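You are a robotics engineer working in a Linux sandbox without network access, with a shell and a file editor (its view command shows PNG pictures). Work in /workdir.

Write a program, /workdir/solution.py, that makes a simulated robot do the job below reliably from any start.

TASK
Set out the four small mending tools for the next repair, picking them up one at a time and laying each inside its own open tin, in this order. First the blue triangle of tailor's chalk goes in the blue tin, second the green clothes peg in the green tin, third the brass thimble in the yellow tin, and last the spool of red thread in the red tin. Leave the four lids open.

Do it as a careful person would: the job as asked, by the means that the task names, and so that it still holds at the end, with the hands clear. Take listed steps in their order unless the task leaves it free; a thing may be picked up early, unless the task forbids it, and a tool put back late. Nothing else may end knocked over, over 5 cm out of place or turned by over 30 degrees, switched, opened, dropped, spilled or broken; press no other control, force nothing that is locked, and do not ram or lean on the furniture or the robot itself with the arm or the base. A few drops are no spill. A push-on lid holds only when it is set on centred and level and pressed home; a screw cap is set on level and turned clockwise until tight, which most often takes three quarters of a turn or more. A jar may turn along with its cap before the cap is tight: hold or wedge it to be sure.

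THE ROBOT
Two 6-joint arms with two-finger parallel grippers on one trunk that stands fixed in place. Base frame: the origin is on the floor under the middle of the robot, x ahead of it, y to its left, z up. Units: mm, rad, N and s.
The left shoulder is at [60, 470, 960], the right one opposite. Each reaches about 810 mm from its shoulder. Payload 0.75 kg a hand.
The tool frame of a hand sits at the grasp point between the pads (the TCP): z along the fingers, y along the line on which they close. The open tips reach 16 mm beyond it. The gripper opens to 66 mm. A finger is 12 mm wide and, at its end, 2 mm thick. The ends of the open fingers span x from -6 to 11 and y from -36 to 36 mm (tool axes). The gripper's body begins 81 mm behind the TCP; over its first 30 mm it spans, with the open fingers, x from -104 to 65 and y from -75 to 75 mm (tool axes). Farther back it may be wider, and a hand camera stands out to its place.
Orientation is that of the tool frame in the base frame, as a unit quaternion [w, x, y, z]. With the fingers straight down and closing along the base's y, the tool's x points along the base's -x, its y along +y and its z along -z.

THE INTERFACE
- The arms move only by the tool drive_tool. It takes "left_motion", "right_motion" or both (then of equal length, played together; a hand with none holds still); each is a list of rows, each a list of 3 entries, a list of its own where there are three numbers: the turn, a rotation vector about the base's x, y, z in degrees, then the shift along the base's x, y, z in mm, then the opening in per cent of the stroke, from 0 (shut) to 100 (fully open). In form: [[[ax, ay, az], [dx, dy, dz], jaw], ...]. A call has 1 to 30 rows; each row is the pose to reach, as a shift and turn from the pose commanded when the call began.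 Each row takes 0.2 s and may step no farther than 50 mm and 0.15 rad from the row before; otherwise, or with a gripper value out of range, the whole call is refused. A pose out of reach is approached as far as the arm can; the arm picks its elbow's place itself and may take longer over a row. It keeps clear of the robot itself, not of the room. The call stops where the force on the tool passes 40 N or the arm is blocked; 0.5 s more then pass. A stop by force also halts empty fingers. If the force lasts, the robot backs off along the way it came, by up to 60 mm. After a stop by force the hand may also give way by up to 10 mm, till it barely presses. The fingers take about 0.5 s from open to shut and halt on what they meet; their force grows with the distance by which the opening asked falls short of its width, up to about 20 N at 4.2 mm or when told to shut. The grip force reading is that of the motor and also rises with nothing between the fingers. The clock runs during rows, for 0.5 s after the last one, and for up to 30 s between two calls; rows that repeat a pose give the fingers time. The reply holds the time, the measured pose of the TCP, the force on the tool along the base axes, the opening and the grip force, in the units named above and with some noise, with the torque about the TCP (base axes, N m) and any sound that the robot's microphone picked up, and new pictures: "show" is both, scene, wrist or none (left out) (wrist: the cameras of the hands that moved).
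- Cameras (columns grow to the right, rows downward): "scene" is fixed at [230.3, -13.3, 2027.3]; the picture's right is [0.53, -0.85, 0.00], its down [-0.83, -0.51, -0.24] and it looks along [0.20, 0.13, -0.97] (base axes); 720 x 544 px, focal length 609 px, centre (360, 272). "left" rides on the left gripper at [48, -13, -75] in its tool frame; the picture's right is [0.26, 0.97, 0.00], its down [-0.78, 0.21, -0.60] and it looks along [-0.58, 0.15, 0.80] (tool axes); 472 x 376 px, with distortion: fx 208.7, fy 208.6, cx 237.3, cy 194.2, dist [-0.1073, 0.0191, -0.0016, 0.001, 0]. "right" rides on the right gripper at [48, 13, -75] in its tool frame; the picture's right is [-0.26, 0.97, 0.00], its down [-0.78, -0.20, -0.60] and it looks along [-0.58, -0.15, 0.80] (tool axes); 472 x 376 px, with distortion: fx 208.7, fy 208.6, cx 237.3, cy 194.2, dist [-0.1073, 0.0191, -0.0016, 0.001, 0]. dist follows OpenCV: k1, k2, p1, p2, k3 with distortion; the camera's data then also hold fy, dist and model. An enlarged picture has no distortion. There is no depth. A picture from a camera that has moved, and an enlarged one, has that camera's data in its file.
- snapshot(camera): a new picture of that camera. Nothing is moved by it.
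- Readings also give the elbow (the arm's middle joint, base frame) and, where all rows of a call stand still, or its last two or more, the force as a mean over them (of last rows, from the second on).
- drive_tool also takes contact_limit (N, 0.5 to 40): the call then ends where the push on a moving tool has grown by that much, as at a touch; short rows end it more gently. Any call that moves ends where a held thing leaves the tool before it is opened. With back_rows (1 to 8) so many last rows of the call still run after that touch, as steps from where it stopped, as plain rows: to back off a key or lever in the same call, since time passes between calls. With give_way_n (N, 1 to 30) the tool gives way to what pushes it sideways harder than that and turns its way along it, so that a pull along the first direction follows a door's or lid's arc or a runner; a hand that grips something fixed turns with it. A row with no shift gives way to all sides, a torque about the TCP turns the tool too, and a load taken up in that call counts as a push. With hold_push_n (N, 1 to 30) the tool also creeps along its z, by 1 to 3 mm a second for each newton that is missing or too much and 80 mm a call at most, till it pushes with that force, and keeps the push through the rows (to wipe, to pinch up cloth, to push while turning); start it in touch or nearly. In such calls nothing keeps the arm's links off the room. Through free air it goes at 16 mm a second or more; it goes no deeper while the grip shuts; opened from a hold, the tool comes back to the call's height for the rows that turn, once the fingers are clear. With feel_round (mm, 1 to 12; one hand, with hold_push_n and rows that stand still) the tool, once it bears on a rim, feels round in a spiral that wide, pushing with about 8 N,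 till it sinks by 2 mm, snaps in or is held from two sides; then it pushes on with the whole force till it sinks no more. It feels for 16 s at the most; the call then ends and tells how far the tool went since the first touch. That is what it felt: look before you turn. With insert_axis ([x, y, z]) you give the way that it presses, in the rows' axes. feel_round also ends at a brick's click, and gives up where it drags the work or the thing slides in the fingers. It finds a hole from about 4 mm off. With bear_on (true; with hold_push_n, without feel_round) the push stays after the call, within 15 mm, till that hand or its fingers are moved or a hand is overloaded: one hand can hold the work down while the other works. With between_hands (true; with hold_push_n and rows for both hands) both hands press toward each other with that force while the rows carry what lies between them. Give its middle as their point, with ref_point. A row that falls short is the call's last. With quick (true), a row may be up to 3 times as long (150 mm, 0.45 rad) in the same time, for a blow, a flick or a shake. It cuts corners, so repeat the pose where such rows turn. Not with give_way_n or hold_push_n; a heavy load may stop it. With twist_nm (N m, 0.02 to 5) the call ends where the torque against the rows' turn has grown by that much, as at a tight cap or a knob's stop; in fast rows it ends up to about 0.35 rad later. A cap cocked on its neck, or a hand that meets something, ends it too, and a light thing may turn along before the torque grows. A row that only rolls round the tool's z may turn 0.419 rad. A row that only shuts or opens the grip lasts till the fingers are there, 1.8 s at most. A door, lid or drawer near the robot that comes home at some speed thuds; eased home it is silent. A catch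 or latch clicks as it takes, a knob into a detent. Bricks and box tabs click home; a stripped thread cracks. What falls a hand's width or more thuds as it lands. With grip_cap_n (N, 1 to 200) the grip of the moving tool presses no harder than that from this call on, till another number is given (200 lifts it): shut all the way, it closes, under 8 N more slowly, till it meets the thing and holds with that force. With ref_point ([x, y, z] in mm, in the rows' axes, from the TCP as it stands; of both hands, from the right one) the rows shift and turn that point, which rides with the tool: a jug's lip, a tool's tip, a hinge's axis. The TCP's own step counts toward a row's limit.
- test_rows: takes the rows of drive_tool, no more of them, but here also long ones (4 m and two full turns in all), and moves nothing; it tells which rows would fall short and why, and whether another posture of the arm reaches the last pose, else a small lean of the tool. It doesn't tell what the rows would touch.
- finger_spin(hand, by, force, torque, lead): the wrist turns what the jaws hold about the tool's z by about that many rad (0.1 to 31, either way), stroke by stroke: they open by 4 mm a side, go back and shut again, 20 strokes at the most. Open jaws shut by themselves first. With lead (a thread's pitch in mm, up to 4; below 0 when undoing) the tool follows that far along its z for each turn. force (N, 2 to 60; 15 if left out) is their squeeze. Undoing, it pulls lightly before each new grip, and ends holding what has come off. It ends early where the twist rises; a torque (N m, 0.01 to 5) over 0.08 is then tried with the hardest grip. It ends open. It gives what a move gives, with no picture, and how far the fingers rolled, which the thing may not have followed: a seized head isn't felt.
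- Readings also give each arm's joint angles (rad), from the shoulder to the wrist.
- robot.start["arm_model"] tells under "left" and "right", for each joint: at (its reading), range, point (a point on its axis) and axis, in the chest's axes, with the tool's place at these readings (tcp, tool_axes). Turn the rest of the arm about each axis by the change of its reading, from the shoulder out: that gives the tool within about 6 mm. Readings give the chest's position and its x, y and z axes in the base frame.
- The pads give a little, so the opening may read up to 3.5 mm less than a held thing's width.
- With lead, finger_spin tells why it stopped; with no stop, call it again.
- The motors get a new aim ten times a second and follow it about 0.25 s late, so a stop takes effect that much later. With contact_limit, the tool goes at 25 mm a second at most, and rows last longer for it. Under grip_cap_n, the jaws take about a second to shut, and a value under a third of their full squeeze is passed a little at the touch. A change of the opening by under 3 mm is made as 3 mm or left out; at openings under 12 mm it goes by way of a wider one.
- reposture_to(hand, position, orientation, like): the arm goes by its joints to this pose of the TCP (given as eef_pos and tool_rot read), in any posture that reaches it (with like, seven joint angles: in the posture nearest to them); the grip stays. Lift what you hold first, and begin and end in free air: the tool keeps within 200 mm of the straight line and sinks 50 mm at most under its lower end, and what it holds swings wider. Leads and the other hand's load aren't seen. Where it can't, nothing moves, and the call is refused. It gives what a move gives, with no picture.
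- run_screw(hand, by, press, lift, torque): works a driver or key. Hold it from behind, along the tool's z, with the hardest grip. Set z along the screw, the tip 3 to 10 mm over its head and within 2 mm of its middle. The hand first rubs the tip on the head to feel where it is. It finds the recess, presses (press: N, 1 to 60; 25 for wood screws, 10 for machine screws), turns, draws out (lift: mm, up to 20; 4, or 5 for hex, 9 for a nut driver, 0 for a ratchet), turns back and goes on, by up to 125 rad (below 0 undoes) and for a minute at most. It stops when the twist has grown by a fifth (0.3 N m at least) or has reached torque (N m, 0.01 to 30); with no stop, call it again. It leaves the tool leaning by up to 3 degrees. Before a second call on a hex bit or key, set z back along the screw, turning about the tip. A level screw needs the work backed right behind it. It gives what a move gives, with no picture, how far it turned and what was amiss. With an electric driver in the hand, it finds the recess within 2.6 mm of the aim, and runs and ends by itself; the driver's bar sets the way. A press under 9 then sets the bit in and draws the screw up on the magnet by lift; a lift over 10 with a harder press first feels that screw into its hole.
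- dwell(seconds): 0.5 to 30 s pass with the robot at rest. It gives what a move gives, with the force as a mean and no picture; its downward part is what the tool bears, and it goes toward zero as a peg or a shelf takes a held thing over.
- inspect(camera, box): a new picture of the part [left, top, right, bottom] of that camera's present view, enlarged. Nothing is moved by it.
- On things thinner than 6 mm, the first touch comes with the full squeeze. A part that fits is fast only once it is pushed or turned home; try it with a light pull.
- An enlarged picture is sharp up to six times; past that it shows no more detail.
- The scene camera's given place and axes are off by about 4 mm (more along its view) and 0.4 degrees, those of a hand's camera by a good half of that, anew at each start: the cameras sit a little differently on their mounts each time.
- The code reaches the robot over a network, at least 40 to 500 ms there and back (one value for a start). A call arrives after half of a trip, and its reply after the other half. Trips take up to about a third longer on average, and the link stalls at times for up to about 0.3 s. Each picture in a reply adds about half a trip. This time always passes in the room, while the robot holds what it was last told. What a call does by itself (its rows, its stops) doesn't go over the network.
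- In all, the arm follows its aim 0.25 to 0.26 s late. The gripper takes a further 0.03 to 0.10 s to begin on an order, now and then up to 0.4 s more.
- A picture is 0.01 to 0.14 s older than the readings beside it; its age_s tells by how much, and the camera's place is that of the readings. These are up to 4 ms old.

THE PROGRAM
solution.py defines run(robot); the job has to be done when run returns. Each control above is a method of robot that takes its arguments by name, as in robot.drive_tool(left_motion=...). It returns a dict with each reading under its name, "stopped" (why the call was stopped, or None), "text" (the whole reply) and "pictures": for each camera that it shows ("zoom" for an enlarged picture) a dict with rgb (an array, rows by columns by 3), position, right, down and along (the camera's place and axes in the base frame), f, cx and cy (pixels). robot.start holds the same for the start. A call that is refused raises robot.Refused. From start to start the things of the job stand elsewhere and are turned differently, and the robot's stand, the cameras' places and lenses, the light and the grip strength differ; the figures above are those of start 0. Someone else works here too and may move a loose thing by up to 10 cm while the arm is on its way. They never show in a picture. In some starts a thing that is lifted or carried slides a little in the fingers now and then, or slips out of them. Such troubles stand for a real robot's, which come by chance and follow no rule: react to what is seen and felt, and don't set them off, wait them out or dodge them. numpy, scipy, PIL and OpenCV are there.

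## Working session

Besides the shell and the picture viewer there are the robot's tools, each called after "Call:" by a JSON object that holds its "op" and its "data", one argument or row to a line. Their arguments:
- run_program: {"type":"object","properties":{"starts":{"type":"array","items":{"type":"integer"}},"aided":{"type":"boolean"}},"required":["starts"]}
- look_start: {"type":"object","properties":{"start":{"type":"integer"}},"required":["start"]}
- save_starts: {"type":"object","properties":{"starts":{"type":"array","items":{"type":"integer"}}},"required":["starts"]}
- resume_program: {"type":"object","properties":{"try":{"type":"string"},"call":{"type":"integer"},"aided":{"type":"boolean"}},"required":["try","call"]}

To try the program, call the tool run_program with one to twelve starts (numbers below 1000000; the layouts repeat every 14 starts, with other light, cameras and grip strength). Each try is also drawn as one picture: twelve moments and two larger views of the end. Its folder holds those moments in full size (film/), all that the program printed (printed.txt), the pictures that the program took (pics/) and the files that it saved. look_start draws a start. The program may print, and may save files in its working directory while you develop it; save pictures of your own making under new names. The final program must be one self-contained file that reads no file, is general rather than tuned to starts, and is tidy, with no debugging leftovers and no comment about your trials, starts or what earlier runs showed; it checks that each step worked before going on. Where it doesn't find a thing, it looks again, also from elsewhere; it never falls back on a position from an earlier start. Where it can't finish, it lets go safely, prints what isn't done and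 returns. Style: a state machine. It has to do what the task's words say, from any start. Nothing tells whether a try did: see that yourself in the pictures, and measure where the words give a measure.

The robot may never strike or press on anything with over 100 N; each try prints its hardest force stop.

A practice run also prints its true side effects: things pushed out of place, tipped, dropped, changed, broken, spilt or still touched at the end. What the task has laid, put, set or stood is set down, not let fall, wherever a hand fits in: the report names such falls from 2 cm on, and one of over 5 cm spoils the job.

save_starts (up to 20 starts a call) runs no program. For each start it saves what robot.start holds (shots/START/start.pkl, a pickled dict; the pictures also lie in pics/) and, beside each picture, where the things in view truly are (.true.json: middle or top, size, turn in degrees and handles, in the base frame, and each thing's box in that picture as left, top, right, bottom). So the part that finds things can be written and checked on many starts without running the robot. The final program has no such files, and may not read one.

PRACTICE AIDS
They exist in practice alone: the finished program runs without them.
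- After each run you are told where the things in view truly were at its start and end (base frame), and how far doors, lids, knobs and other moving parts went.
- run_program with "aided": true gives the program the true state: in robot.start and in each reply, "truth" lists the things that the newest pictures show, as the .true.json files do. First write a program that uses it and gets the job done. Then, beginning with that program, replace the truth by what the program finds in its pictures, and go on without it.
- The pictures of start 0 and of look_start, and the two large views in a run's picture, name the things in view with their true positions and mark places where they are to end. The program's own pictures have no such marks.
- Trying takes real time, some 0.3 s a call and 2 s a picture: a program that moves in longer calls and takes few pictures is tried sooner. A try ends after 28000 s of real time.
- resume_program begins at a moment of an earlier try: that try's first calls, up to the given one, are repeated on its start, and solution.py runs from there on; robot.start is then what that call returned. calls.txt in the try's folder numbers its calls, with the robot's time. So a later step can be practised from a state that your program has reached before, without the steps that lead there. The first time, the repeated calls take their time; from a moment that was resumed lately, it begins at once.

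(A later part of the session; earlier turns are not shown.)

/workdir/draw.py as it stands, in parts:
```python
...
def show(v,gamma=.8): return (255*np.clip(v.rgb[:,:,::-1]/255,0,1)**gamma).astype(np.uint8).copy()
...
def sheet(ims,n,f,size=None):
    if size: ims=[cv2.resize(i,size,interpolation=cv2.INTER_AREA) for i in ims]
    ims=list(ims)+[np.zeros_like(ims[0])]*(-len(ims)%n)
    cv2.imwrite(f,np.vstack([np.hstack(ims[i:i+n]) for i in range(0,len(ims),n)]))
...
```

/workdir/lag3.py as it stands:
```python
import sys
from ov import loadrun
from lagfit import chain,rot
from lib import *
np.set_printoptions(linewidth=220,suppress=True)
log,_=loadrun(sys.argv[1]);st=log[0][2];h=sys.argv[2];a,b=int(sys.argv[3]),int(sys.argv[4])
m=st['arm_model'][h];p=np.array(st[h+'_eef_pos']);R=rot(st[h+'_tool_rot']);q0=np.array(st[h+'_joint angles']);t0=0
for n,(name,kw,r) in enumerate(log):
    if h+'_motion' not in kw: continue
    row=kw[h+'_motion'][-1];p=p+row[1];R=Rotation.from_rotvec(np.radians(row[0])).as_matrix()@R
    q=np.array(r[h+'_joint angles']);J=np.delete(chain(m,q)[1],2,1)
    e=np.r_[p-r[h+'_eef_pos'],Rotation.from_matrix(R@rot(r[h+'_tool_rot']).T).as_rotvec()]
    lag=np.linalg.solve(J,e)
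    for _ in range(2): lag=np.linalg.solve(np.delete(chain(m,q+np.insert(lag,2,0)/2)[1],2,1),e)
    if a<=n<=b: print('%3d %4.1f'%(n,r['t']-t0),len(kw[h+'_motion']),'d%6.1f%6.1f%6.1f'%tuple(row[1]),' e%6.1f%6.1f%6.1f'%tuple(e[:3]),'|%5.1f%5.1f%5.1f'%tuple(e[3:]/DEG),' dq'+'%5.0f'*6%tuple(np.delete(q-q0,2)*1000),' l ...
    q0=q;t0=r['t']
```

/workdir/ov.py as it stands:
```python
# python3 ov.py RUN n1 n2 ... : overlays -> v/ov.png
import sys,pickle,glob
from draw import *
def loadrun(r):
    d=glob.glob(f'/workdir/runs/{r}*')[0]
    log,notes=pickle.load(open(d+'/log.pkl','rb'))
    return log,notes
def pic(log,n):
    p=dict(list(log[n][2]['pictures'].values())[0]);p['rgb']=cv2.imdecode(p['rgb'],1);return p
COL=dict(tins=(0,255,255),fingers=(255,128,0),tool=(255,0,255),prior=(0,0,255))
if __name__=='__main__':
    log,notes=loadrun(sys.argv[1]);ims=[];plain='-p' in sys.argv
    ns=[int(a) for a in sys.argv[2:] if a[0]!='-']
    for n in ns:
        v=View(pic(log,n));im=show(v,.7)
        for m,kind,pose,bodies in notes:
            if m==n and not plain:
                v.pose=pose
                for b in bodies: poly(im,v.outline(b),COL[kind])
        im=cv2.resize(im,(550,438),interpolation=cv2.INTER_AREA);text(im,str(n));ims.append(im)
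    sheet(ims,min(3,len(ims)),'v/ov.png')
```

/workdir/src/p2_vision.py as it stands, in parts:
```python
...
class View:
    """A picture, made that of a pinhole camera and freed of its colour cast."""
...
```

```bash
cd /workdir && python3 lag3.py 006 right 0 400 | awk '{ if ($3>4) print }' | cut -c1-170 | sed -n '12,40p'; python3 - <<'E'
from ov import *
log,_=loadrun('006')
for n,(name,kw,r) in enumerate(log):
    if 'right_motion' in kw:
        extra=[l for l in r['text'].split('\n') if not l.startswith(('left_','right_','t:','chest','truth'))]
        if extra: print(n,extra,r['right_joint angles'])
E
python3 ov.py 006 62 64 84 92 95 98 143 145 218
```

```text
180  2.2 8 d  -8.3  -1.9 -86.7  e  -2.4   6.7 -71.8 |  1.3 -0.5  0.2  dq   14 -225  770    4 -431    5  lag  10   4 232   2-261   1  F  11  23   9
187  1.7 5 d   0.2   0.5  49.2  e   0.3   9.6 -86.6 | -0.3  0.4 -0.0  dq    0  110 -340    0  239    9  lag   6 -91 456   3-357   0  F -12 -25 -16
188  4.1 17 d   5.3-504.4  53.0  e   2.8   7.6 -88.3 | -1.2  0.3  0.1  dq-1484 -873  946   40  -28-1471  lag  52 -68 357 -25-294  32  F  -8   4 -12
191  8.5 19 d  -1.6 502.2-116.0  e  -2.0   6.4 -70.8 |  1.2 -0.6  0.3  dq 1475  792 -536  -45 -276 1457  lag  10  -1 237   0-261   1  F  12  22   8
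198  1.1 18 d  -0.1-505.7  65.3  e  -1.8-502.9 -46.8 | -0.9  0.8  0.1  dq    0  138 -356   10  157   12  lag-123-16242490 109-683-531  F  -2  -2  -8
199  4.7 20 d  -1.1-238.6  18.8  e  -1.6-498.9 -46.2 |  0.4 -0.3  0.5  dq -395 -885 1246    9 -317 -398  lag-7861421-1194 -39-218-807  F  11  10   8
200  4.6 20 d  -1.1-238.6  18.8  e   4.1-495.9 -52.3 | -0.8  0.3  0.3  dq -958 -194   89    9  125 -956  lag-9671005-1407 -27 423-970  F  -8   3 -12
204  7.7 19 d   3.2 510.4-121.2  e  -4.2-494.6-143.1 | -2.6  1.5  0.3  dq 1489  970-1213  -21  145 1485  lag-1760-9881208  92 -94-1794  F  -8 -17 -23
205  2.4 8 d  -9.6   2.1 -89.4  e   0.3-487.6-125.3 |  1.7 -0.5  0.4  dq   19 -197  729    0 -415   14  lag-1754 297 148 -35-497-1754  F  12  21   6
213  4.1 17 d   3.4-506.8  50.1  e   4.5-489.5-141.7 | -0.9  0.2  0.3  dq-1479 -902 1007   37  -56-1467  lag-8791051-1193 -31 170-883  F  -8   4 -13
217  8.2 15 d  -1.4 372.3-114.5  e   0.9-488.0-141.8 |  0.3 -0.3  0.3  dq 1301  366   11  -31 -412 1286  lag-1791 833-191 -29-580-1816  F   7   7   6
219  5.2 20 d  27.9   1.5 -18.3  e   2.5-486.8-138.2 |  1.1 -2.0  0.7  dq   -6   -1   78  -93 -165-2351  lag-1777 920-271 396-334-1973  F   6   8   6
220  2.2 8 d  12.4  -2.8  -7.9  e   1.7-486.3-136.2 |  2.1 -1.7  0.8  dq    0    0   40  -68  -74 -925  lag-17511002-345 669-179-2095  F   7  11   5
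231  1.8 5 d  -0.6  -1.0  52.3  e   2.7-486.5-129.0 |  2.8 -2.1  0.3  dq   -4  -26 -145   13  156  -39  lag-18841058-282 799 148-2173  F  -0   2  -9
232  4.6 20 d -19.0-242.0  96.2  e  -3.1-487.0-142.2 | -0.6 -1.7 -0.3  dq -710 -253 -138  141  605 1426  lag-8541171-1147  39 -36-852  F  11   4   7
233  2.6 9 d -12.6-132.9  10.3  e   4.4-486.4-144.6 | -0.7 -0.1 -0.2  dq -571    2  -47    9   81  580  lag-8601112-1306 -29 182-863  F  -7   4 -10
236  7.5 16 d  -2.9 374.6-129.9  e  -0.7-487.4-134.1 |  1.2 -0.7  0.2  dq 1269  328  131    3 -501 1284  lag-1804 822-214  37-542-1833  F  12  14   5
238  5.1 20 d  22.2   2.7 -10.2  e   1.5-486.0-138.6 |  1.1 -2.0  0.6  dq   -3   -7   32  -70 -105-2363  lag-1787 869-233 360-379-1951  F   4   2   1
239  2.2 8 d  10.1  -2.4  -4.6  e   1.3-486.2-133.6 |  2.3 -2.1  1.0  dq   14    0   40  -76  -66 -913  lag-1842 935-274 681-266-2155  F   8  10   3
250  1.6 5 d  -0.8  -0.8  53.2  e   1.8-488.2-128.2 |  2.9 -2.0  0.1  dq    0  -16 -154    9  155  -28  lag-19191025-263 800 101-2187  F  -0   1  -7
251  4.7 20 d -19.5-242.0  94.3  e  -2.4-487.6-141.6 | -0.4 -1.7 -0.5  dq -707 -272 -108  136  582 1424  lag-8491185-1164  46 -31-844  F  12   4  10
252  2.6 9 d -12.9-132.8  10.3  e   1.0-488.5-144.2 | -0.7  0.0 -0.3  dq -562   10  -57    7   76  587  lag-8691095-1280 -24 167-872  F  -9   4 -13
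255  7.5 16 d  -5.4 374.3-130.3  e   1.2-487.6-134.8 |  1.0 -0.9  0.1  dq 1264  318  141   16 -490 1277  lag-1844 831-201  30-586-1864  F  12  14   5
257  5.1 20 d  29.9   4.3 -11.9  e   4.4-483.1-142.8 |  0.7 -1.6  0.8  dq    5   19   -5 -120  -65-2314  lag-1812 760-139 413-557-1949  F  -5  -8  -2
258  1.6 5 d   7.9  -1.0  -3.3  e   2.9-484.2-145.4 |  0.6 -1.3  1.0  dq   10    7    0  -56  -22 -564  lag-1835 755-123 575-581-2033  F   1   1   6
269  1.6 5 d  -0.8  -0.5  49.6  e   0.8-488.1-128.2 |  2.9 -2.5  0.5  dq    0  -11 -152   16  151  -38  lag-2111 798-114 932-241-2374  F   0   1  -7
270  4.8 20 d -21.9-279.9 102.4  e  -1.4-487.4-140.7 | -0.9 -1.1 -0.5  dq -872 -368  -30  183  514 1256  lag-9151014-994  23 -30-908  F  12   3   9
271  1.9 6 d -10.0-101.0   7.7  e   4.0-487.6-142.4 | -0.9  0.0 -0.1  dq -437   25  -54    0   57  329  lag-8751060-1213 -17 135-878  F  -9   4 -12
274  7.3 16 d  -1.4 375.0-128.5  e   3.2-487.7-134.2 |  1.0 -0.9  0.3  dq 1271  340  112   23 -475 1288  lag-1811 841-221  19-560-1840  F  11  13   6
2 ["right joints allow a turn about the tool's z of: [3.316, -2.618]"] [-0.405, -0.335, 0.0, 1.538, 0.021, 1.95, -0.4]
144 ["right joints allow a turn about the tool's z of: [1.92, -4.014]"] [1.075, 0.443, 0.0, 1.033, -0.009, 1.714, 1.08]
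146 ["right joints allow a turn about the tool's z of: [1.92, -4.014]"] [1.075, 0.438, 0.0, 1.04, -0.009, 1.707, 1.08]
147 ["right joints allow a turn about the tool's z of: [1.92, -4.014]"] [1.077, 0.436, 0.0, 0.963, -0.009, 1.778, 1.08]
148 ["right joints allow a turn about the tool's z of: [1.92, -4.014]"] [1.077, 0.436, 0.0, 0.956, -0.01, 1.782, 1.08]
149 ["right joints allow a turn about the tool's z of: [1.92, -4.014]"] [1.077, 0.44, 0.0, 0.949, -0.012, 1.784, 1.08]
150 ["right joints allow a turn about the tool's z of: [1.92, -4.014]"] [1.077, 0.447, 0.0, 0.953, -0.012, 1.778, 1.077]
151 ["right joints allow a turn about the tool's z of: [1.92, -4.014]"] [1.079, 0.529, 0.0, 0.66, -0.012, 2.002, 1.077]
152 ["right joints allow a turn about the tool's z of: [3.316, -2.618]"] [-0.382, -0.333, 0.0, 1.525, 0.058, 1.976, -0.346]
155 ["right joints allow a turn about the tool's z of: [1.92, -4.189]"] [1.091, 0.44, 0.0, 1.031, 0.014, 1.676, 1.119]
156 ["right joints allow a turn about the tool's z of: [1.92, -4.189]"] [1.096, 0.412, 0.0, 1.018, 0.012, 1.681, 1.124]
158 ["right joints allow a turn about the tool's z of: [1.92, -4.189]"] [1.096, 0.401, 0.0, 1.016, 0.012, 1.677, 1.124]
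159 ["right joints allow a turn about the tool's z of: [1.92, -4.189]"] [1.098, 0.4, 0.0, 0.937, 0.012, 1.745, 1.127]
160 ["right joints allow a turn about the tool's z of: [1.92, -4.189]"] [1.101, 0.407, 0.0, 0.902, 0.009, 1.77, 1.129]
161 ["right joints allow a turn about the tool's z of: [1.92, -4.189]"] [1.096, 0.414, 0.0, 0.915, 0.016, 1.759, 1.126]
162 ["right joints allow a turn about the tool's z of: [1.92, -4.189]"] [1.096, 0.419, 0.0, 0.923, 0.01, 1.752, 1.126]
163 ["right joints allow a turn about the tool's z of: [1.92, -4.189]"] [1.096, 0.552, 0.0, 0.534, 0.01, 2.021, 1.121]
164 ["right joints allow a turn about the tool's z of: [3.316, -2.618]"] [-0.384, -0.33, 0.0, 1.52, 0.061, 1.972, -0.335]
167 ["right joints allow a turn about the tool's z of: [1.92, -4.189]"] [1.1, 0.45, 0.0, 1.014, 0.012, 1.691, 1.134]
168 ["right joints allow a turn about the tool's z of: [1.92, -4.189]"] [1.1, 0.412, 0.0, 1.021, 0.017, 1.682, 1.126]
170 ["right joints allow a turn about the tool's z of: [1.92, -4.189]"] [1.1, 0.408, 0.0, 1.019, 0.019, 1.681, 1.126]
171 ["right joints allow a turn about the tool's z of: [1.92, -4.189]"] [1.098, 0.407, 0.0, 0.934, 0.019, 1.752, 1.126]
172 ["right joints allow a turn about the tool's z of: [1.92, -4.189]"] [1.098, 0.405, 0.0, 0.916, 0.019, 1.766, 1.124]
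173 ["right joints allow a turn about the tool's z of: [1.92, -4.189]"] [1.098, 0.421, 0.0, 0.916, 0.019, 1.765, 1.124]
174 ["right joints allow a turn about the tool's z of: [1.92, -4.189]"] [1.1, 0.426, 0.0, 0.922, 0.019, 1.759, 1.126]
175 ["right joints allow a turn about the tool's z of: [1.92, -4.189]"] [1.1, 0.527, 0.0, 0.597, 0.019, 1.991, 1.129]
176 ["right joints allow a turn about the tool's z of: [3.316, -2.618]"] [-0.377, -0.344, 0.0, 1.538, 0.054, 1.967, -0.332]
179 ['right hand out of reach, approached as far as the arm can: row 16 (row 16: joint 5 at its end (1 is at the shoulder); short by 7.0 mm and 0.0 rad)', "right joints allow a turn about the tool's z of: [1.92, -4.189]"] [1.084, 0.651, 0.0, 0.272, 0.017, 2.145, 1.126]
180 ["right joints allow a turn about the tool's z of: [1.92, -4.189]"] [1.098, 0.426, 0.0, 1.042, 0.021, 1.714, 1.131]
181 ["right joints allow a turn about the tool's z of: [1.92, -4.189]"] [1.098, 0.408, 0.0, 1.025, 0.019, 1.688, 1.127]
183 ["right joints allow a turn about the tool's z of: [1.92, -4.189]"] [1.098, 0.407, 0.0, 1.023, 0.019, 1.684, 1.127]
184 ["right joints allow a turn about the tool's z of: [1.92, -4.189]"] [1.098, 0.405, 0.0, 0.923, 0.021, 1.759, 1.127]
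185 ["right joints allow a turn about the tool's z of: [1.92, -4.189]"] [1.098, 0.405, 0.0, 0.92, 0.021, 1.763, 1.127]
186 ["right joints allow a turn about the tool's z of: [1.92, -4.189]"] [1.1, 0.421, 0.0, 0.932, 0.019, 1.761, 1.127]
187 ["right joints allow a turn about the tool's z of: [1.92, -4.189]"] [1.1, 0.531, 0.0, 0.592, 0.019, 2.0, 1.136]
188 ["right joints allow a turn about the tool's z of: [3.316, -2.618]"] [-0.384, -0.342, 0.0, 1.538, 0.059, 1.972, -0.335]
191 ["right joints allow a turn about the tool's z of: [1.92, -4.189]"] [1.091, 0.45, 0.0, 1.002, 0.014, 1.696, 1.122]
193 ["right joints allow a turn about the tool's z of: [1.92, -4.189]"] [1.091, 0.45, 0.0, 1.002, 0.014, 1.698, 1.122]
194 ["right joints allow a turn about the tool's z of: [1.92, -4.189]"] [1.091, 0.447, 0.0, 0.909, 0.014, 1.775, 1.122]
195 ["right joints allow a turn about the tool's z of: [1.92, -4.189]"] [1.091, 0.449, 0.0, 0.909, 0.014, 1.777, 1.122]
196 ["right joints allow a turn about the tool's z of: [1.92, -4.189]"] [1.091, 0.457, 0.0, 0.909, 0.014, 1.775, 1.122]
197 ["right joints allow a turn about the tool's z of: [1.92, -4.189]"] [1.093, 0.564, 0.0, 0.581, 0.014, 2.012, 1.126]
198 ['right hand out of reach, approached as far as the arm can: row 2 (row 2: joint 5 at its end (1 is at the shoulder); short by 7.0 mm and 0.0 rad)', "right joints allow a turn about the tool's z of: [1.92, -4.189]"] [1.093, 0.702, 0.0, 0.225, 0.024, 2.169, 1.138]
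199 ["right joints allow a turn about the tool's z of: [2.269, -3.665]"] [0.698, -0.183, 0.0, 1.471, 0.033, 1.852, 0.74]
200 ["right joints allow a turn about the tool's z of: [3.142, -2.793]"] [-0.26, -0.377, 0.0, 1.56, 0.042, 1.977, -0.216]
201 ["right joints allow a turn about the tool's z of: [3.316, -2.618]"] [-0.41, -0.34, 0.0, 1.515, 0.04, 1.991, -0.37]
204 ['right hand out of reach, approached as far as the arm can: row 16 (row 16: joint 5 at its end (1 is at the shoulder); short by 9.0 mm and 0.0 rad)', "right joints allow a turn about the tool's z of: [1.92, -4.014]"] [1.079, 0.63, 0.0, 0.302, 0.019, 2.136, 1.115]
205 ["right joints allow a turn about the tool's z of: [1.92, -4.189]"] [1.098, 0.433, 0.0, 1.031, 0.019, 1.721, 1.129]
206 ["right joints allow a turn about the tool's z of: [1.92, -4.189]"] [1.1, 0.415, 0.0, 1.018, 0.021, 1.689, 1.129]
208 ["right joints allow a turn about the tool's z of: [1.92, -4.189]"] [1.1, 0.412, 0.0, 1.012, 0.021, 1.682, 1.129]
209 ["right joints allow a turn about the tool's z of: [1.92, -4.189]"] [1.1, 0.41, 0.0, 0.918, 0.023, 1.758, 1.129]
210 ["right joints allow a turn about the tool's z of: [1.92, -4.189]"] [1.1, 0.414, 0.0, 0.911, 0.023, 1.763, 1.127]
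211 ["right joints allow a turn about the tool's z of: [1.92, -4.189]"] [1.098, 0.426, 0.0, 0.911, 0.023, 1.763, 1.127]
212 ["right joints allow a turn about the tool's z of: [1.92, -4.189]"] [1.1, 0.553, 0.0, 0.541, 0.017, 2.021, 1.134]
213 ["right joints allow a turn about the tool's z of: [3.316, -2.618]"] [-0.379, -0.349, 0.0, 1.548, 0.054, 1.965, -0.333]
217 ["right joints allow a turn about the tool's z of: [2.094, -4.014]"] [0.922, 0.017, 0.0, 1.559, 0.023, 1.553, 0.953]
219 ["right joints allow a turn about the tool's z of: [4.363, -1.571]"] [0.916, 0.016, 0.0, 1.637, -0.07, 1.388, -1.398]
220 ["right joints allow a turn about the tool's z of: [5.236, -0.698]"] [0.916, 0.016, 0.0, 1.677, -0.138, 1.314, -2.323]
222 ["right joints allow a turn about the tool's z of: [5.236, -0.698]"] [0.935, -0.012, 0.0, 1.772, -0.155, 1.196, -2.3]
223 ["right joints allow a turn about the tool's z of: [5.236, -0.698]"] [0.935, -0.014, 0.0, 1.819, -0.162, 1.152, -2.286]
224 ["right joints allow a turn about the tool's z of: [5.236, -0.698]"] [0.934, -0.017, 0.0, 1.826, -0.162, 1.138, -2.281]
225 ["right joints allow a turn about the tool's z of: [5.236, -0.698]"] [0.934, -0.017, 0.0, 1.829, -0.164, 1.129, -2.281]
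227 ["right joints allow a turn about the tool's z of: [5.236, -0.698]"] [0.934, -0.017, 0.0, 1.838, -0.166, 1.112, -2.281]
228 ["right joints allow a turn about the tool's z of: [5.236, -0.698]"] [0.934, -0.017, 0.0, 1.84, -0.166, 1.112, -2.281]
229 ["right joints allow a turn about the tool's z of: [5.236, -0.698]"] [0.934, -0.017, 0.0, 1.801, -0.162, 1.169, -2.288]
230 ["right joints allow a turn about the tool's z of: [5.236, -0.698]"] [0.934, -0.021, 0.0, 1.78, -0.161, 1.183, -2.288]
231 ["right joints allow a turn about the tool's z of: [5.236, -0.698]"] [0.93, -0.047, 0.0, 1.635, -0.148, 1.339, -2.327]
232 ["right joints allow a turn about the tool's z of: [3.84, -2.094]"] [0.22, -0.3, 0.0, 1.497, -0.007, 1.944, -0.901]
233 ["right joints allow a turn about the tool's z of: [3.316, -2.618]"] [-0.351, -0.298, 0.0, 1.45, 0.002, 2.025, -0.321]
236 ["right joints allow a turn about the tool's z of: [2.094, -4.014]"] [0.918, 0.03, 0.0, 1.581, 0.005, 1.524, 0.963]
238 ["right joints allow a turn about the tool's z of: [4.363, -1.571]"] [0.915, 0.023, 0.0, 1.613, -0.065, 1.419, -1.4]
239 ["right joints allow a turn about the tool's z of: [5.236, -0.698]"] [0.929, 0.023, 0.0, 1.653, -0.141, 1.353, -2.313]
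241 ["right joints allow a turn about the tool's z of: [5.236, -0.698]"] [0.935, -0.012, 0.0, 1.738, -0.154, 1.239, -2.304]
242 ["right joints allow a turn about the tool's z of: [5.236, -0.698]"] [0.939, -0.019, 0.0, 1.791, -0.166, 1.183, -2.29]
243 ["right joints allow a turn about the tool's z of: [5.236, -0.698]"] [0.935, -0.019, 0.0, 1.817, -0.168, 1.145, -2.285]
244 ["right joints allow a turn about the tool's z of: [5.236, -0.698]"] [0.934, -0.019, 0.0, 1.822, -0.164, 1.14, -2.283]
245 ["right joints allow a turn about the tool's z of: [5.236, -0.698]"] [0.934, -0.017, 0.0, 1.824, -0.164, 1.14, -2.276]
246 ["right joints allow a turn about the tool's z of: [5.236, -0.698]"] [0.934, -0.017, 0.0, 1.824, -0.164, 1.14, -2.276]
247 ["right joints allow a turn about the tool's z of: [5.236, -0.698]"] [0.934, -0.017, 0.0, 1.78, -0.161, 1.206, -2.286]
248 ["right joints allow a turn about the tool's z of: [5.236, -0.698]"] [0.934, -0.017, 0.0, 1.768, -0.155, 1.213, -2.297]
249 ["right joints allow a turn about the tool's z of: [5.236, -0.698]"] [0.934, -0.019, 0.0, 1.768, -0.161, 1.206, -2.288]
250 ["right joints allow a turn about the tool's z of: [5.236, -0.698]"] [0.934, -0.035, 0.0, 1.614, -0.152, 1.361, -2.316]
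251 ["right joints allow a turn about the tool's z of: [3.84, -2.094]"] [0.227, -0.307, 0.0, 1.506, -0.016, 1.943, -0.892]
252 ["right joints allow a turn about the tool's z of: [3.316, -2.618]"] [-0.335, -0.297, 0.0, 1.449, -0.009, 2.019, -0.305]
255 ["right joints allow a turn about the tool's z of: [2.094, -4.014]"] [0.929, 0.021, 0.0, 1.59, 0.007, 1.529, 0.972]
257 ["right joints allow a turn about the tool's z of: [4.363, -1.571]"] [0.934, 0.04, 0.0, 1.585, -0.113, 1.464, -1.342]
258 ["right joints allow a turn about the tool's z of: [4.887, -1.047]"] [0.944, 0.047, 0.0, 1.585, -0.169, 1.442, -1.906]
260 ["right joints allow a turn about the tool's z of: [4.887, -1.047]"] [0.953, 0.047, 0.0, 1.632, -0.183, 1.381, -1.901]
261 ["right joints allow a turn about the tool's z of: [4.887, -1.047]"] [0.962, 0.049, 0.0, 1.702, -0.201, 1.3, -1.878]
262 ["right joints allow a turn about the tool's z of: [4.887, -1.047]"] [0.963, 0.042, 0.0, 1.765, -0.208, 1.227, -1.862]
264 ["right joints allow a turn about the tool's z of: [4.887, -1.047]"] [0.963, 0.042, 0.0, 1.766, -0.208, 1.225, -1.859]
265 ["right joints allow a turn about the tool's z of: [4.887, -1.222]"] [0.963, 0.042, 0.0, 1.775, -0.208, 1.204, -1.855]
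266 ["right joints allow a turn about the tool's z of: [4.887, -1.222]"] [0.963, 0.04, 0.0, 1.775, -0.208, 1.203, -1.855]
267 ["right joints allow a turn about the tool's z of: [4.887, -1.047]"] [0.963, 0.038, 0.0, 1.74, -0.208, 1.258, -1.864]
268 ["right joints allow a turn about the tool's z of: [4.887, -1.047]"] [0.963, 0.035, 0.0, 1.714, -0.208, 1.278, -1.866]
269 ["right joints allow a turn about the tool's z of: [4.887, -1.047]"] [0.963, 0.024, 0.0, 1.562, -0.192, 1.429, -1.904]
270 ["right joints allow a turn about the tool's z of: [3.665, -2.269]"] [0.091, -0.344, 0.0, 1.532, -0.009, 1.943, -0.648]
271 ["right joints allow a turn about the tool's z of: [3.316, -2.618]"] [-0.346, -0.319, 0.0, 1.478, -0.009, 2.0, -0.319]
274 ["right joints allow a turn about the tool's z of: [2.094, -4.014]"] [0.925, 0.021, 0.0, 1.59, 0.014, 1.525, 0.969]
276 ["right joints allow a turn about the tool's z of: [4.363, -1.571]"] [0.904, 0.017, 0.0, 1.607, -0.054, 1.419, -1.412]
277 ["right joints allow a turn about the tool's z of: [5.236, -0.698]"] [0.916, 0.017, 0.0, 1.637, -0.138, 1.356, -2.33]
279 ["right joints allow a turn about the tool's z of: [5.236, -0.698]"] [0.927, 0.016, 0.0, 1.712, -0.15, 1.272, -2.32]
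280 ["right joints allow a turn about the tool's z of: [5.236, -0.698]"] [0.932, -0.016, 0.0, 1.791, -0.154, 1.18, -2.295]
281 ["right joints allow a turn about the tool's z of: [5.236, -0.698]"] [0.932, -0.019, 0.0, 1.82, -0.155, 1.14, -2.288]
282 ["right joints allow a turn about the tool's z of: [5.236, -0.698]"] [0.932, -0.019, 0.0, 1.826, -0.159, 1.133, -2.281]
283 ["right joints allow a turn about the tool's z of: [5.236, -0.698]"] [0.93, -0.019, 0.0, 1.826, -0.161, 1.145, -2.292]
284 ["right joints allow a turn about the tool's z of: [5.236, -0.698]"] [0.93, -0.016, 0.0, 1.82, -0.161, 1.148, -2.292]
285 ["right joints allow a turn about the tool's z of: [5.236, -0.698]"] [0.929, -0.01, 0.0, 1.813, -0.159, 1.154, -2.293]
286 ["right joints allow a turn about the tool's z of: [5.236, -0.698]"] [0.927, -0.01, 0.0, 1.766, -0.155, 1.215, -2.297]
287 ["right joints allow a turn about the tool's z of: [5.236, -0.698]"] [0.929, -0.012, 0.0, 1.758, -0.155, 1.222, -2.3]
288 ["right joints allow a turn about the tool's z of: [5.236, -0.698]"] [0.93, -0.023, 0.0, 1.604, -0.15, 1.381, -2.328]
289 ["right joints allow a turn about the tool's z of: [3.84, -2.094]"] [0.225, -0.304, 0.0, 1.499, -0.017, 1.943, -0.902]
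290 ["right joints allow a turn about the tool's z of: [3.316, -2.618]"] [-0.337, -0.295, 0.0, 1.445, -0.014, 2.025, -0.312]
293 ["right joints allow a turn about the tool's z of: [2.094, -4.014]"] [0.925, 0.026, 0.0, 1.581, 0.012, 1.534, 0.97]
295 ["right joints allow a turn about the tool's z of: [4.363, -1.571]"] [0.906, 0.023, 0.0, 1.609, -0.056, 1.422, -1.41]
296 ["right joints allow a turn about the tool's z of: [5.411, -0.698]"] [0.916, 0.023, 0.0, 1.634, -0.131, 1.365, -2.33]
298 ["right joints allow a turn about the tool's z of: [5.236, -0.698]"] [0.929, 0.007, 0.0, 1.712, -0.148, 1.274, -2.32]
299 ["right joints allow a turn about the tool's z of: [5.236, -0.698]"] [0.93, -0.01, 0.0, 1.777, -0.155, 1.192, -2.3]
300 ["right joints allow a turn about the tool's z of: [5.236, -0.698]"] [0.935, -0.012, 0.0, 1.824, -0.171, 1.145, -2.281]
302 ["right joints allow a turn about the tool's z of: [5.236, -0.698]"] [0.944, -0.014, 0.0, 1.826, -0.173, 1.143, -2.274]
303 ["right joints allow a turn about the tool's z of: [5.236, -0.698]"] [0.944, -0.014, 0.0, 1.833, -0.173, 1.121, -2.271]
304 ["right joints allow a turn about the tool's z of: [5.236, -0.698]"] [0.944, -0.014, 0.0, 1.834, -0.173, 1.119, -2.271]
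305 ["right joints allow a turn about the tool's z of: [5.236, -0.698]"] [0.944, -0.014, 0.0, 1.799, -0.166, 1.175, -2.281]
306 ["right joints allow a turn about the tool's z of: [5.236, -0.698]"] [0.942, -0.023, 0.0, 1.782, -0.164, 1.18, -2.283]
307 ["right joints allow a turn about the tool's z of: [5.236, -0.698]"] [0.942, -0.031, 0.0, 1.623, -0.161, 1.346, -2.307]
308 ["right joints allow a turn about the tool's z of: [3.84, -2.094]"] [0.227, -0.3, 0.0, 1.494, -0.016, 1.944, -0.895]
309 ["right joints allow a turn about the tool's z of: [3.316, -2.618]"] [-0.351, -0.295, 0.0, 1.438, -0.009, 2.028, -0.33]
312 ["right joints allow a turn about the tool's z of: [2.094, -4.014]"] [0.922, 0.03, 0.0, 1.58, 0.012, 1.532, 0.976]
314 ["right joints allow a turn about the tool's z of: [4.363, -1.571]"] [0.932, 0.045, 0.0, 1.581, -0.108, 1.457, -1.354]
315 ["right joints allow a turn about the tool's z of: [4.887, -1.047]"] [0.942, 0.049, 0.0, 1.583, -0.169, 1.436, -1.923]
317 ["right joints allow a turn about the tool's z of: [4.887, -1.047]"] [0.955, 0.051, 0.0, 1.637, -0.185, 1.379, -1.899]
318 ["right joints allow a turn about the tool's z of: [4.887, -1.047]"] [0.962, 0.051, 0.0, 1.71, -0.202, 1.29, -1.878]
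319 ["right joints allow a turn about the tool's z of: [4.887, -1.047]"] [0.963, 0.042, 0.0, 1.761, -0.204, 1.232, -1.862]
321 ["right joints allow a turn about the tool's z of: [4.887, -1.222]"] [0.965, 0.042, 0.0, 1.765, -0.204, 1.227, -1.861]
322 ["right joints allow a turn about the tool's z of: [4.887, -1.222]"] [0.965, 0.04, 0.0, 1.77, -0.206, 1.208, -1.857]
323 ["right joints allow a turn about the tool's z of: [4.887, -1.222]"] [0.965, 0.04, 0.0, 1.772, -0.206, 1.208, -1.857]
324 ["right joints allow a turn about the tool's z of: [4.887, -1.047]"] [0.965, 0.04, 0.0, 1.735, -0.206, 1.262, -1.862]
325 ["right joints allow a turn about the tool's z of: [4.887, -1.047]"] [0.967, 0.033, 0.0, 1.719, -0.206, 1.271, -1.861]
326 ["right joints allow a turn about the tool's z of: [4.887, -1.047]"] [0.967, 0.026, 0.0, 1.548, -0.192, 1.438, -1.908]
327 ["right joints allow a turn about the tool's z of: [3.665, -2.269]"] [0.077, -0.339, 0.0, 1.527, 0.0, 1.943, -0.654]
328 ["right joints allow a turn about the tool's z of: [3.316, -2.618]"] [-0.353, -0.319, 0.0, 1.477, 0.003, 1.995, -0.323]
```

View /workdir/v/ov.png

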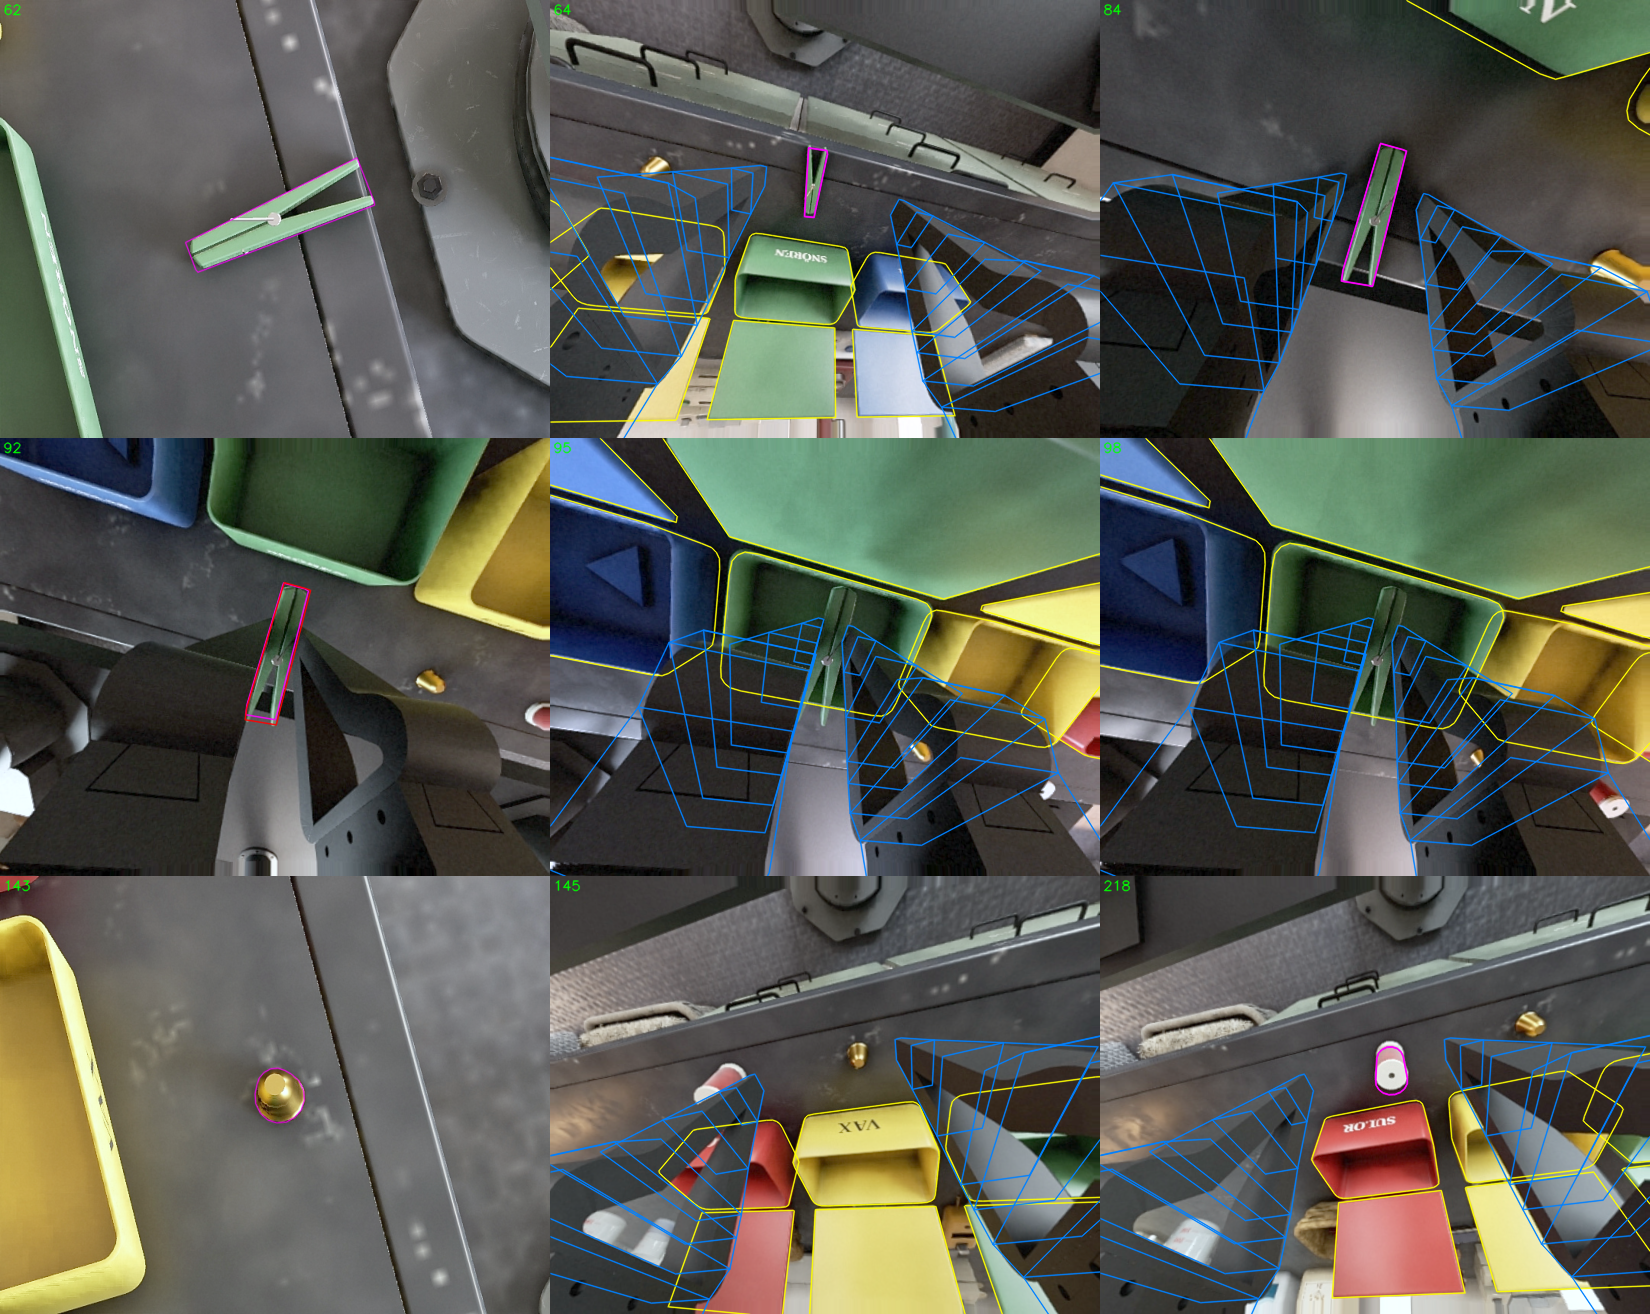

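```bash
cd /workdir
cat > evm.py <<'E'
import sys
from ov import *
def likeness(view,look):
    rgb = cv2.GaussianBlur(view.rgb, (0, 0), 0.7);red, green, blue = cv2.split(rgb);bright = rgb.max(axis=2) + 25
    if look=='blue': return (blue - np.maximum(red, green)) / bright / 0.2
    if look=='green': return (green - np.maximum(red, blue)) / bright / 0.13
    if look=='brass': return (np.minimum(red, 1.3 * green) - blue) / bright / 0.3
    return (red - np.maximum(green, blue)) / bright / 0.18
log,notes=loadrun('006');ims=[]
for n,look,c in((145,'brass',(305,175)),(218,'spool',(290,195)),(6,'blue',(265,185)),(84,'green',(275,215))):
    v=View(pic(log,n));L=likeness(v,look);sl=np.s_[c[1]-80:c[1]+80,c[0]-80:c[0]+80]
    ims+=[cv2.resize(show(v,.7)[sl],(320,320))]
    ims+=[cv2.resize(cv2.applyColorMap(np.clip(L[sl]*85,0,255).astype(np.uint8),cv2.COLORMAP_JET),(320,320),interpolation=0)]
sheet(ims,4,'v/ov.png')
E
python3 evm.py
```

```text
(no output)
```

View /workdir/v/ov.png

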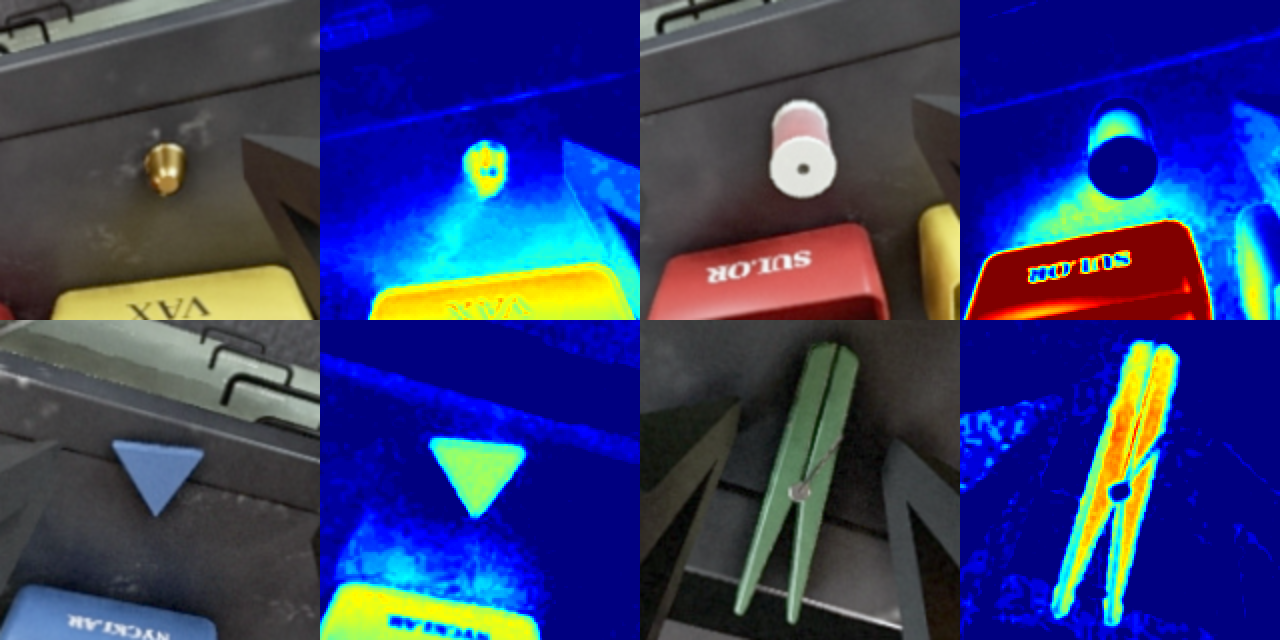

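```bash
cd /workdir && ls && wc -l src/*.py dbg.py && cat build.sh
```

```text
build.sh
dbg.py
draw.py
evm.py
exphead.py
fing.py
fitmodel.py
lag3.py
lagfit.py
lagfit2.py
lib.py
ov.py
pics
rect.py
runs
shots
solution.py
src
start0
summ.py
t_plan.py
t_tin.py
t_tool.py
util.py
v
  244 src/p1_shapes.py
  249 src/p2_vision.py
  133 src/p3_tools.py
  294 src/p4_plan.py
  196 src/p5_arm.py
  285 src/p6_job.py
   63 dbg.py
 1464 total
#!/bin/bash
cd /workdir; python3 - "$@" <<'P'
import glob,sys
s="\n\n\n".join(open(f).read().strip("\n") for f in sorted(glob.glob('src/p[0-9]*.py')))+"\n"
open('lib.py','w').write(s)
for extra in sys.argv[1:]: s+="\n\n"+open(extra).read()
open('solution.py','w').write(s)
P
```

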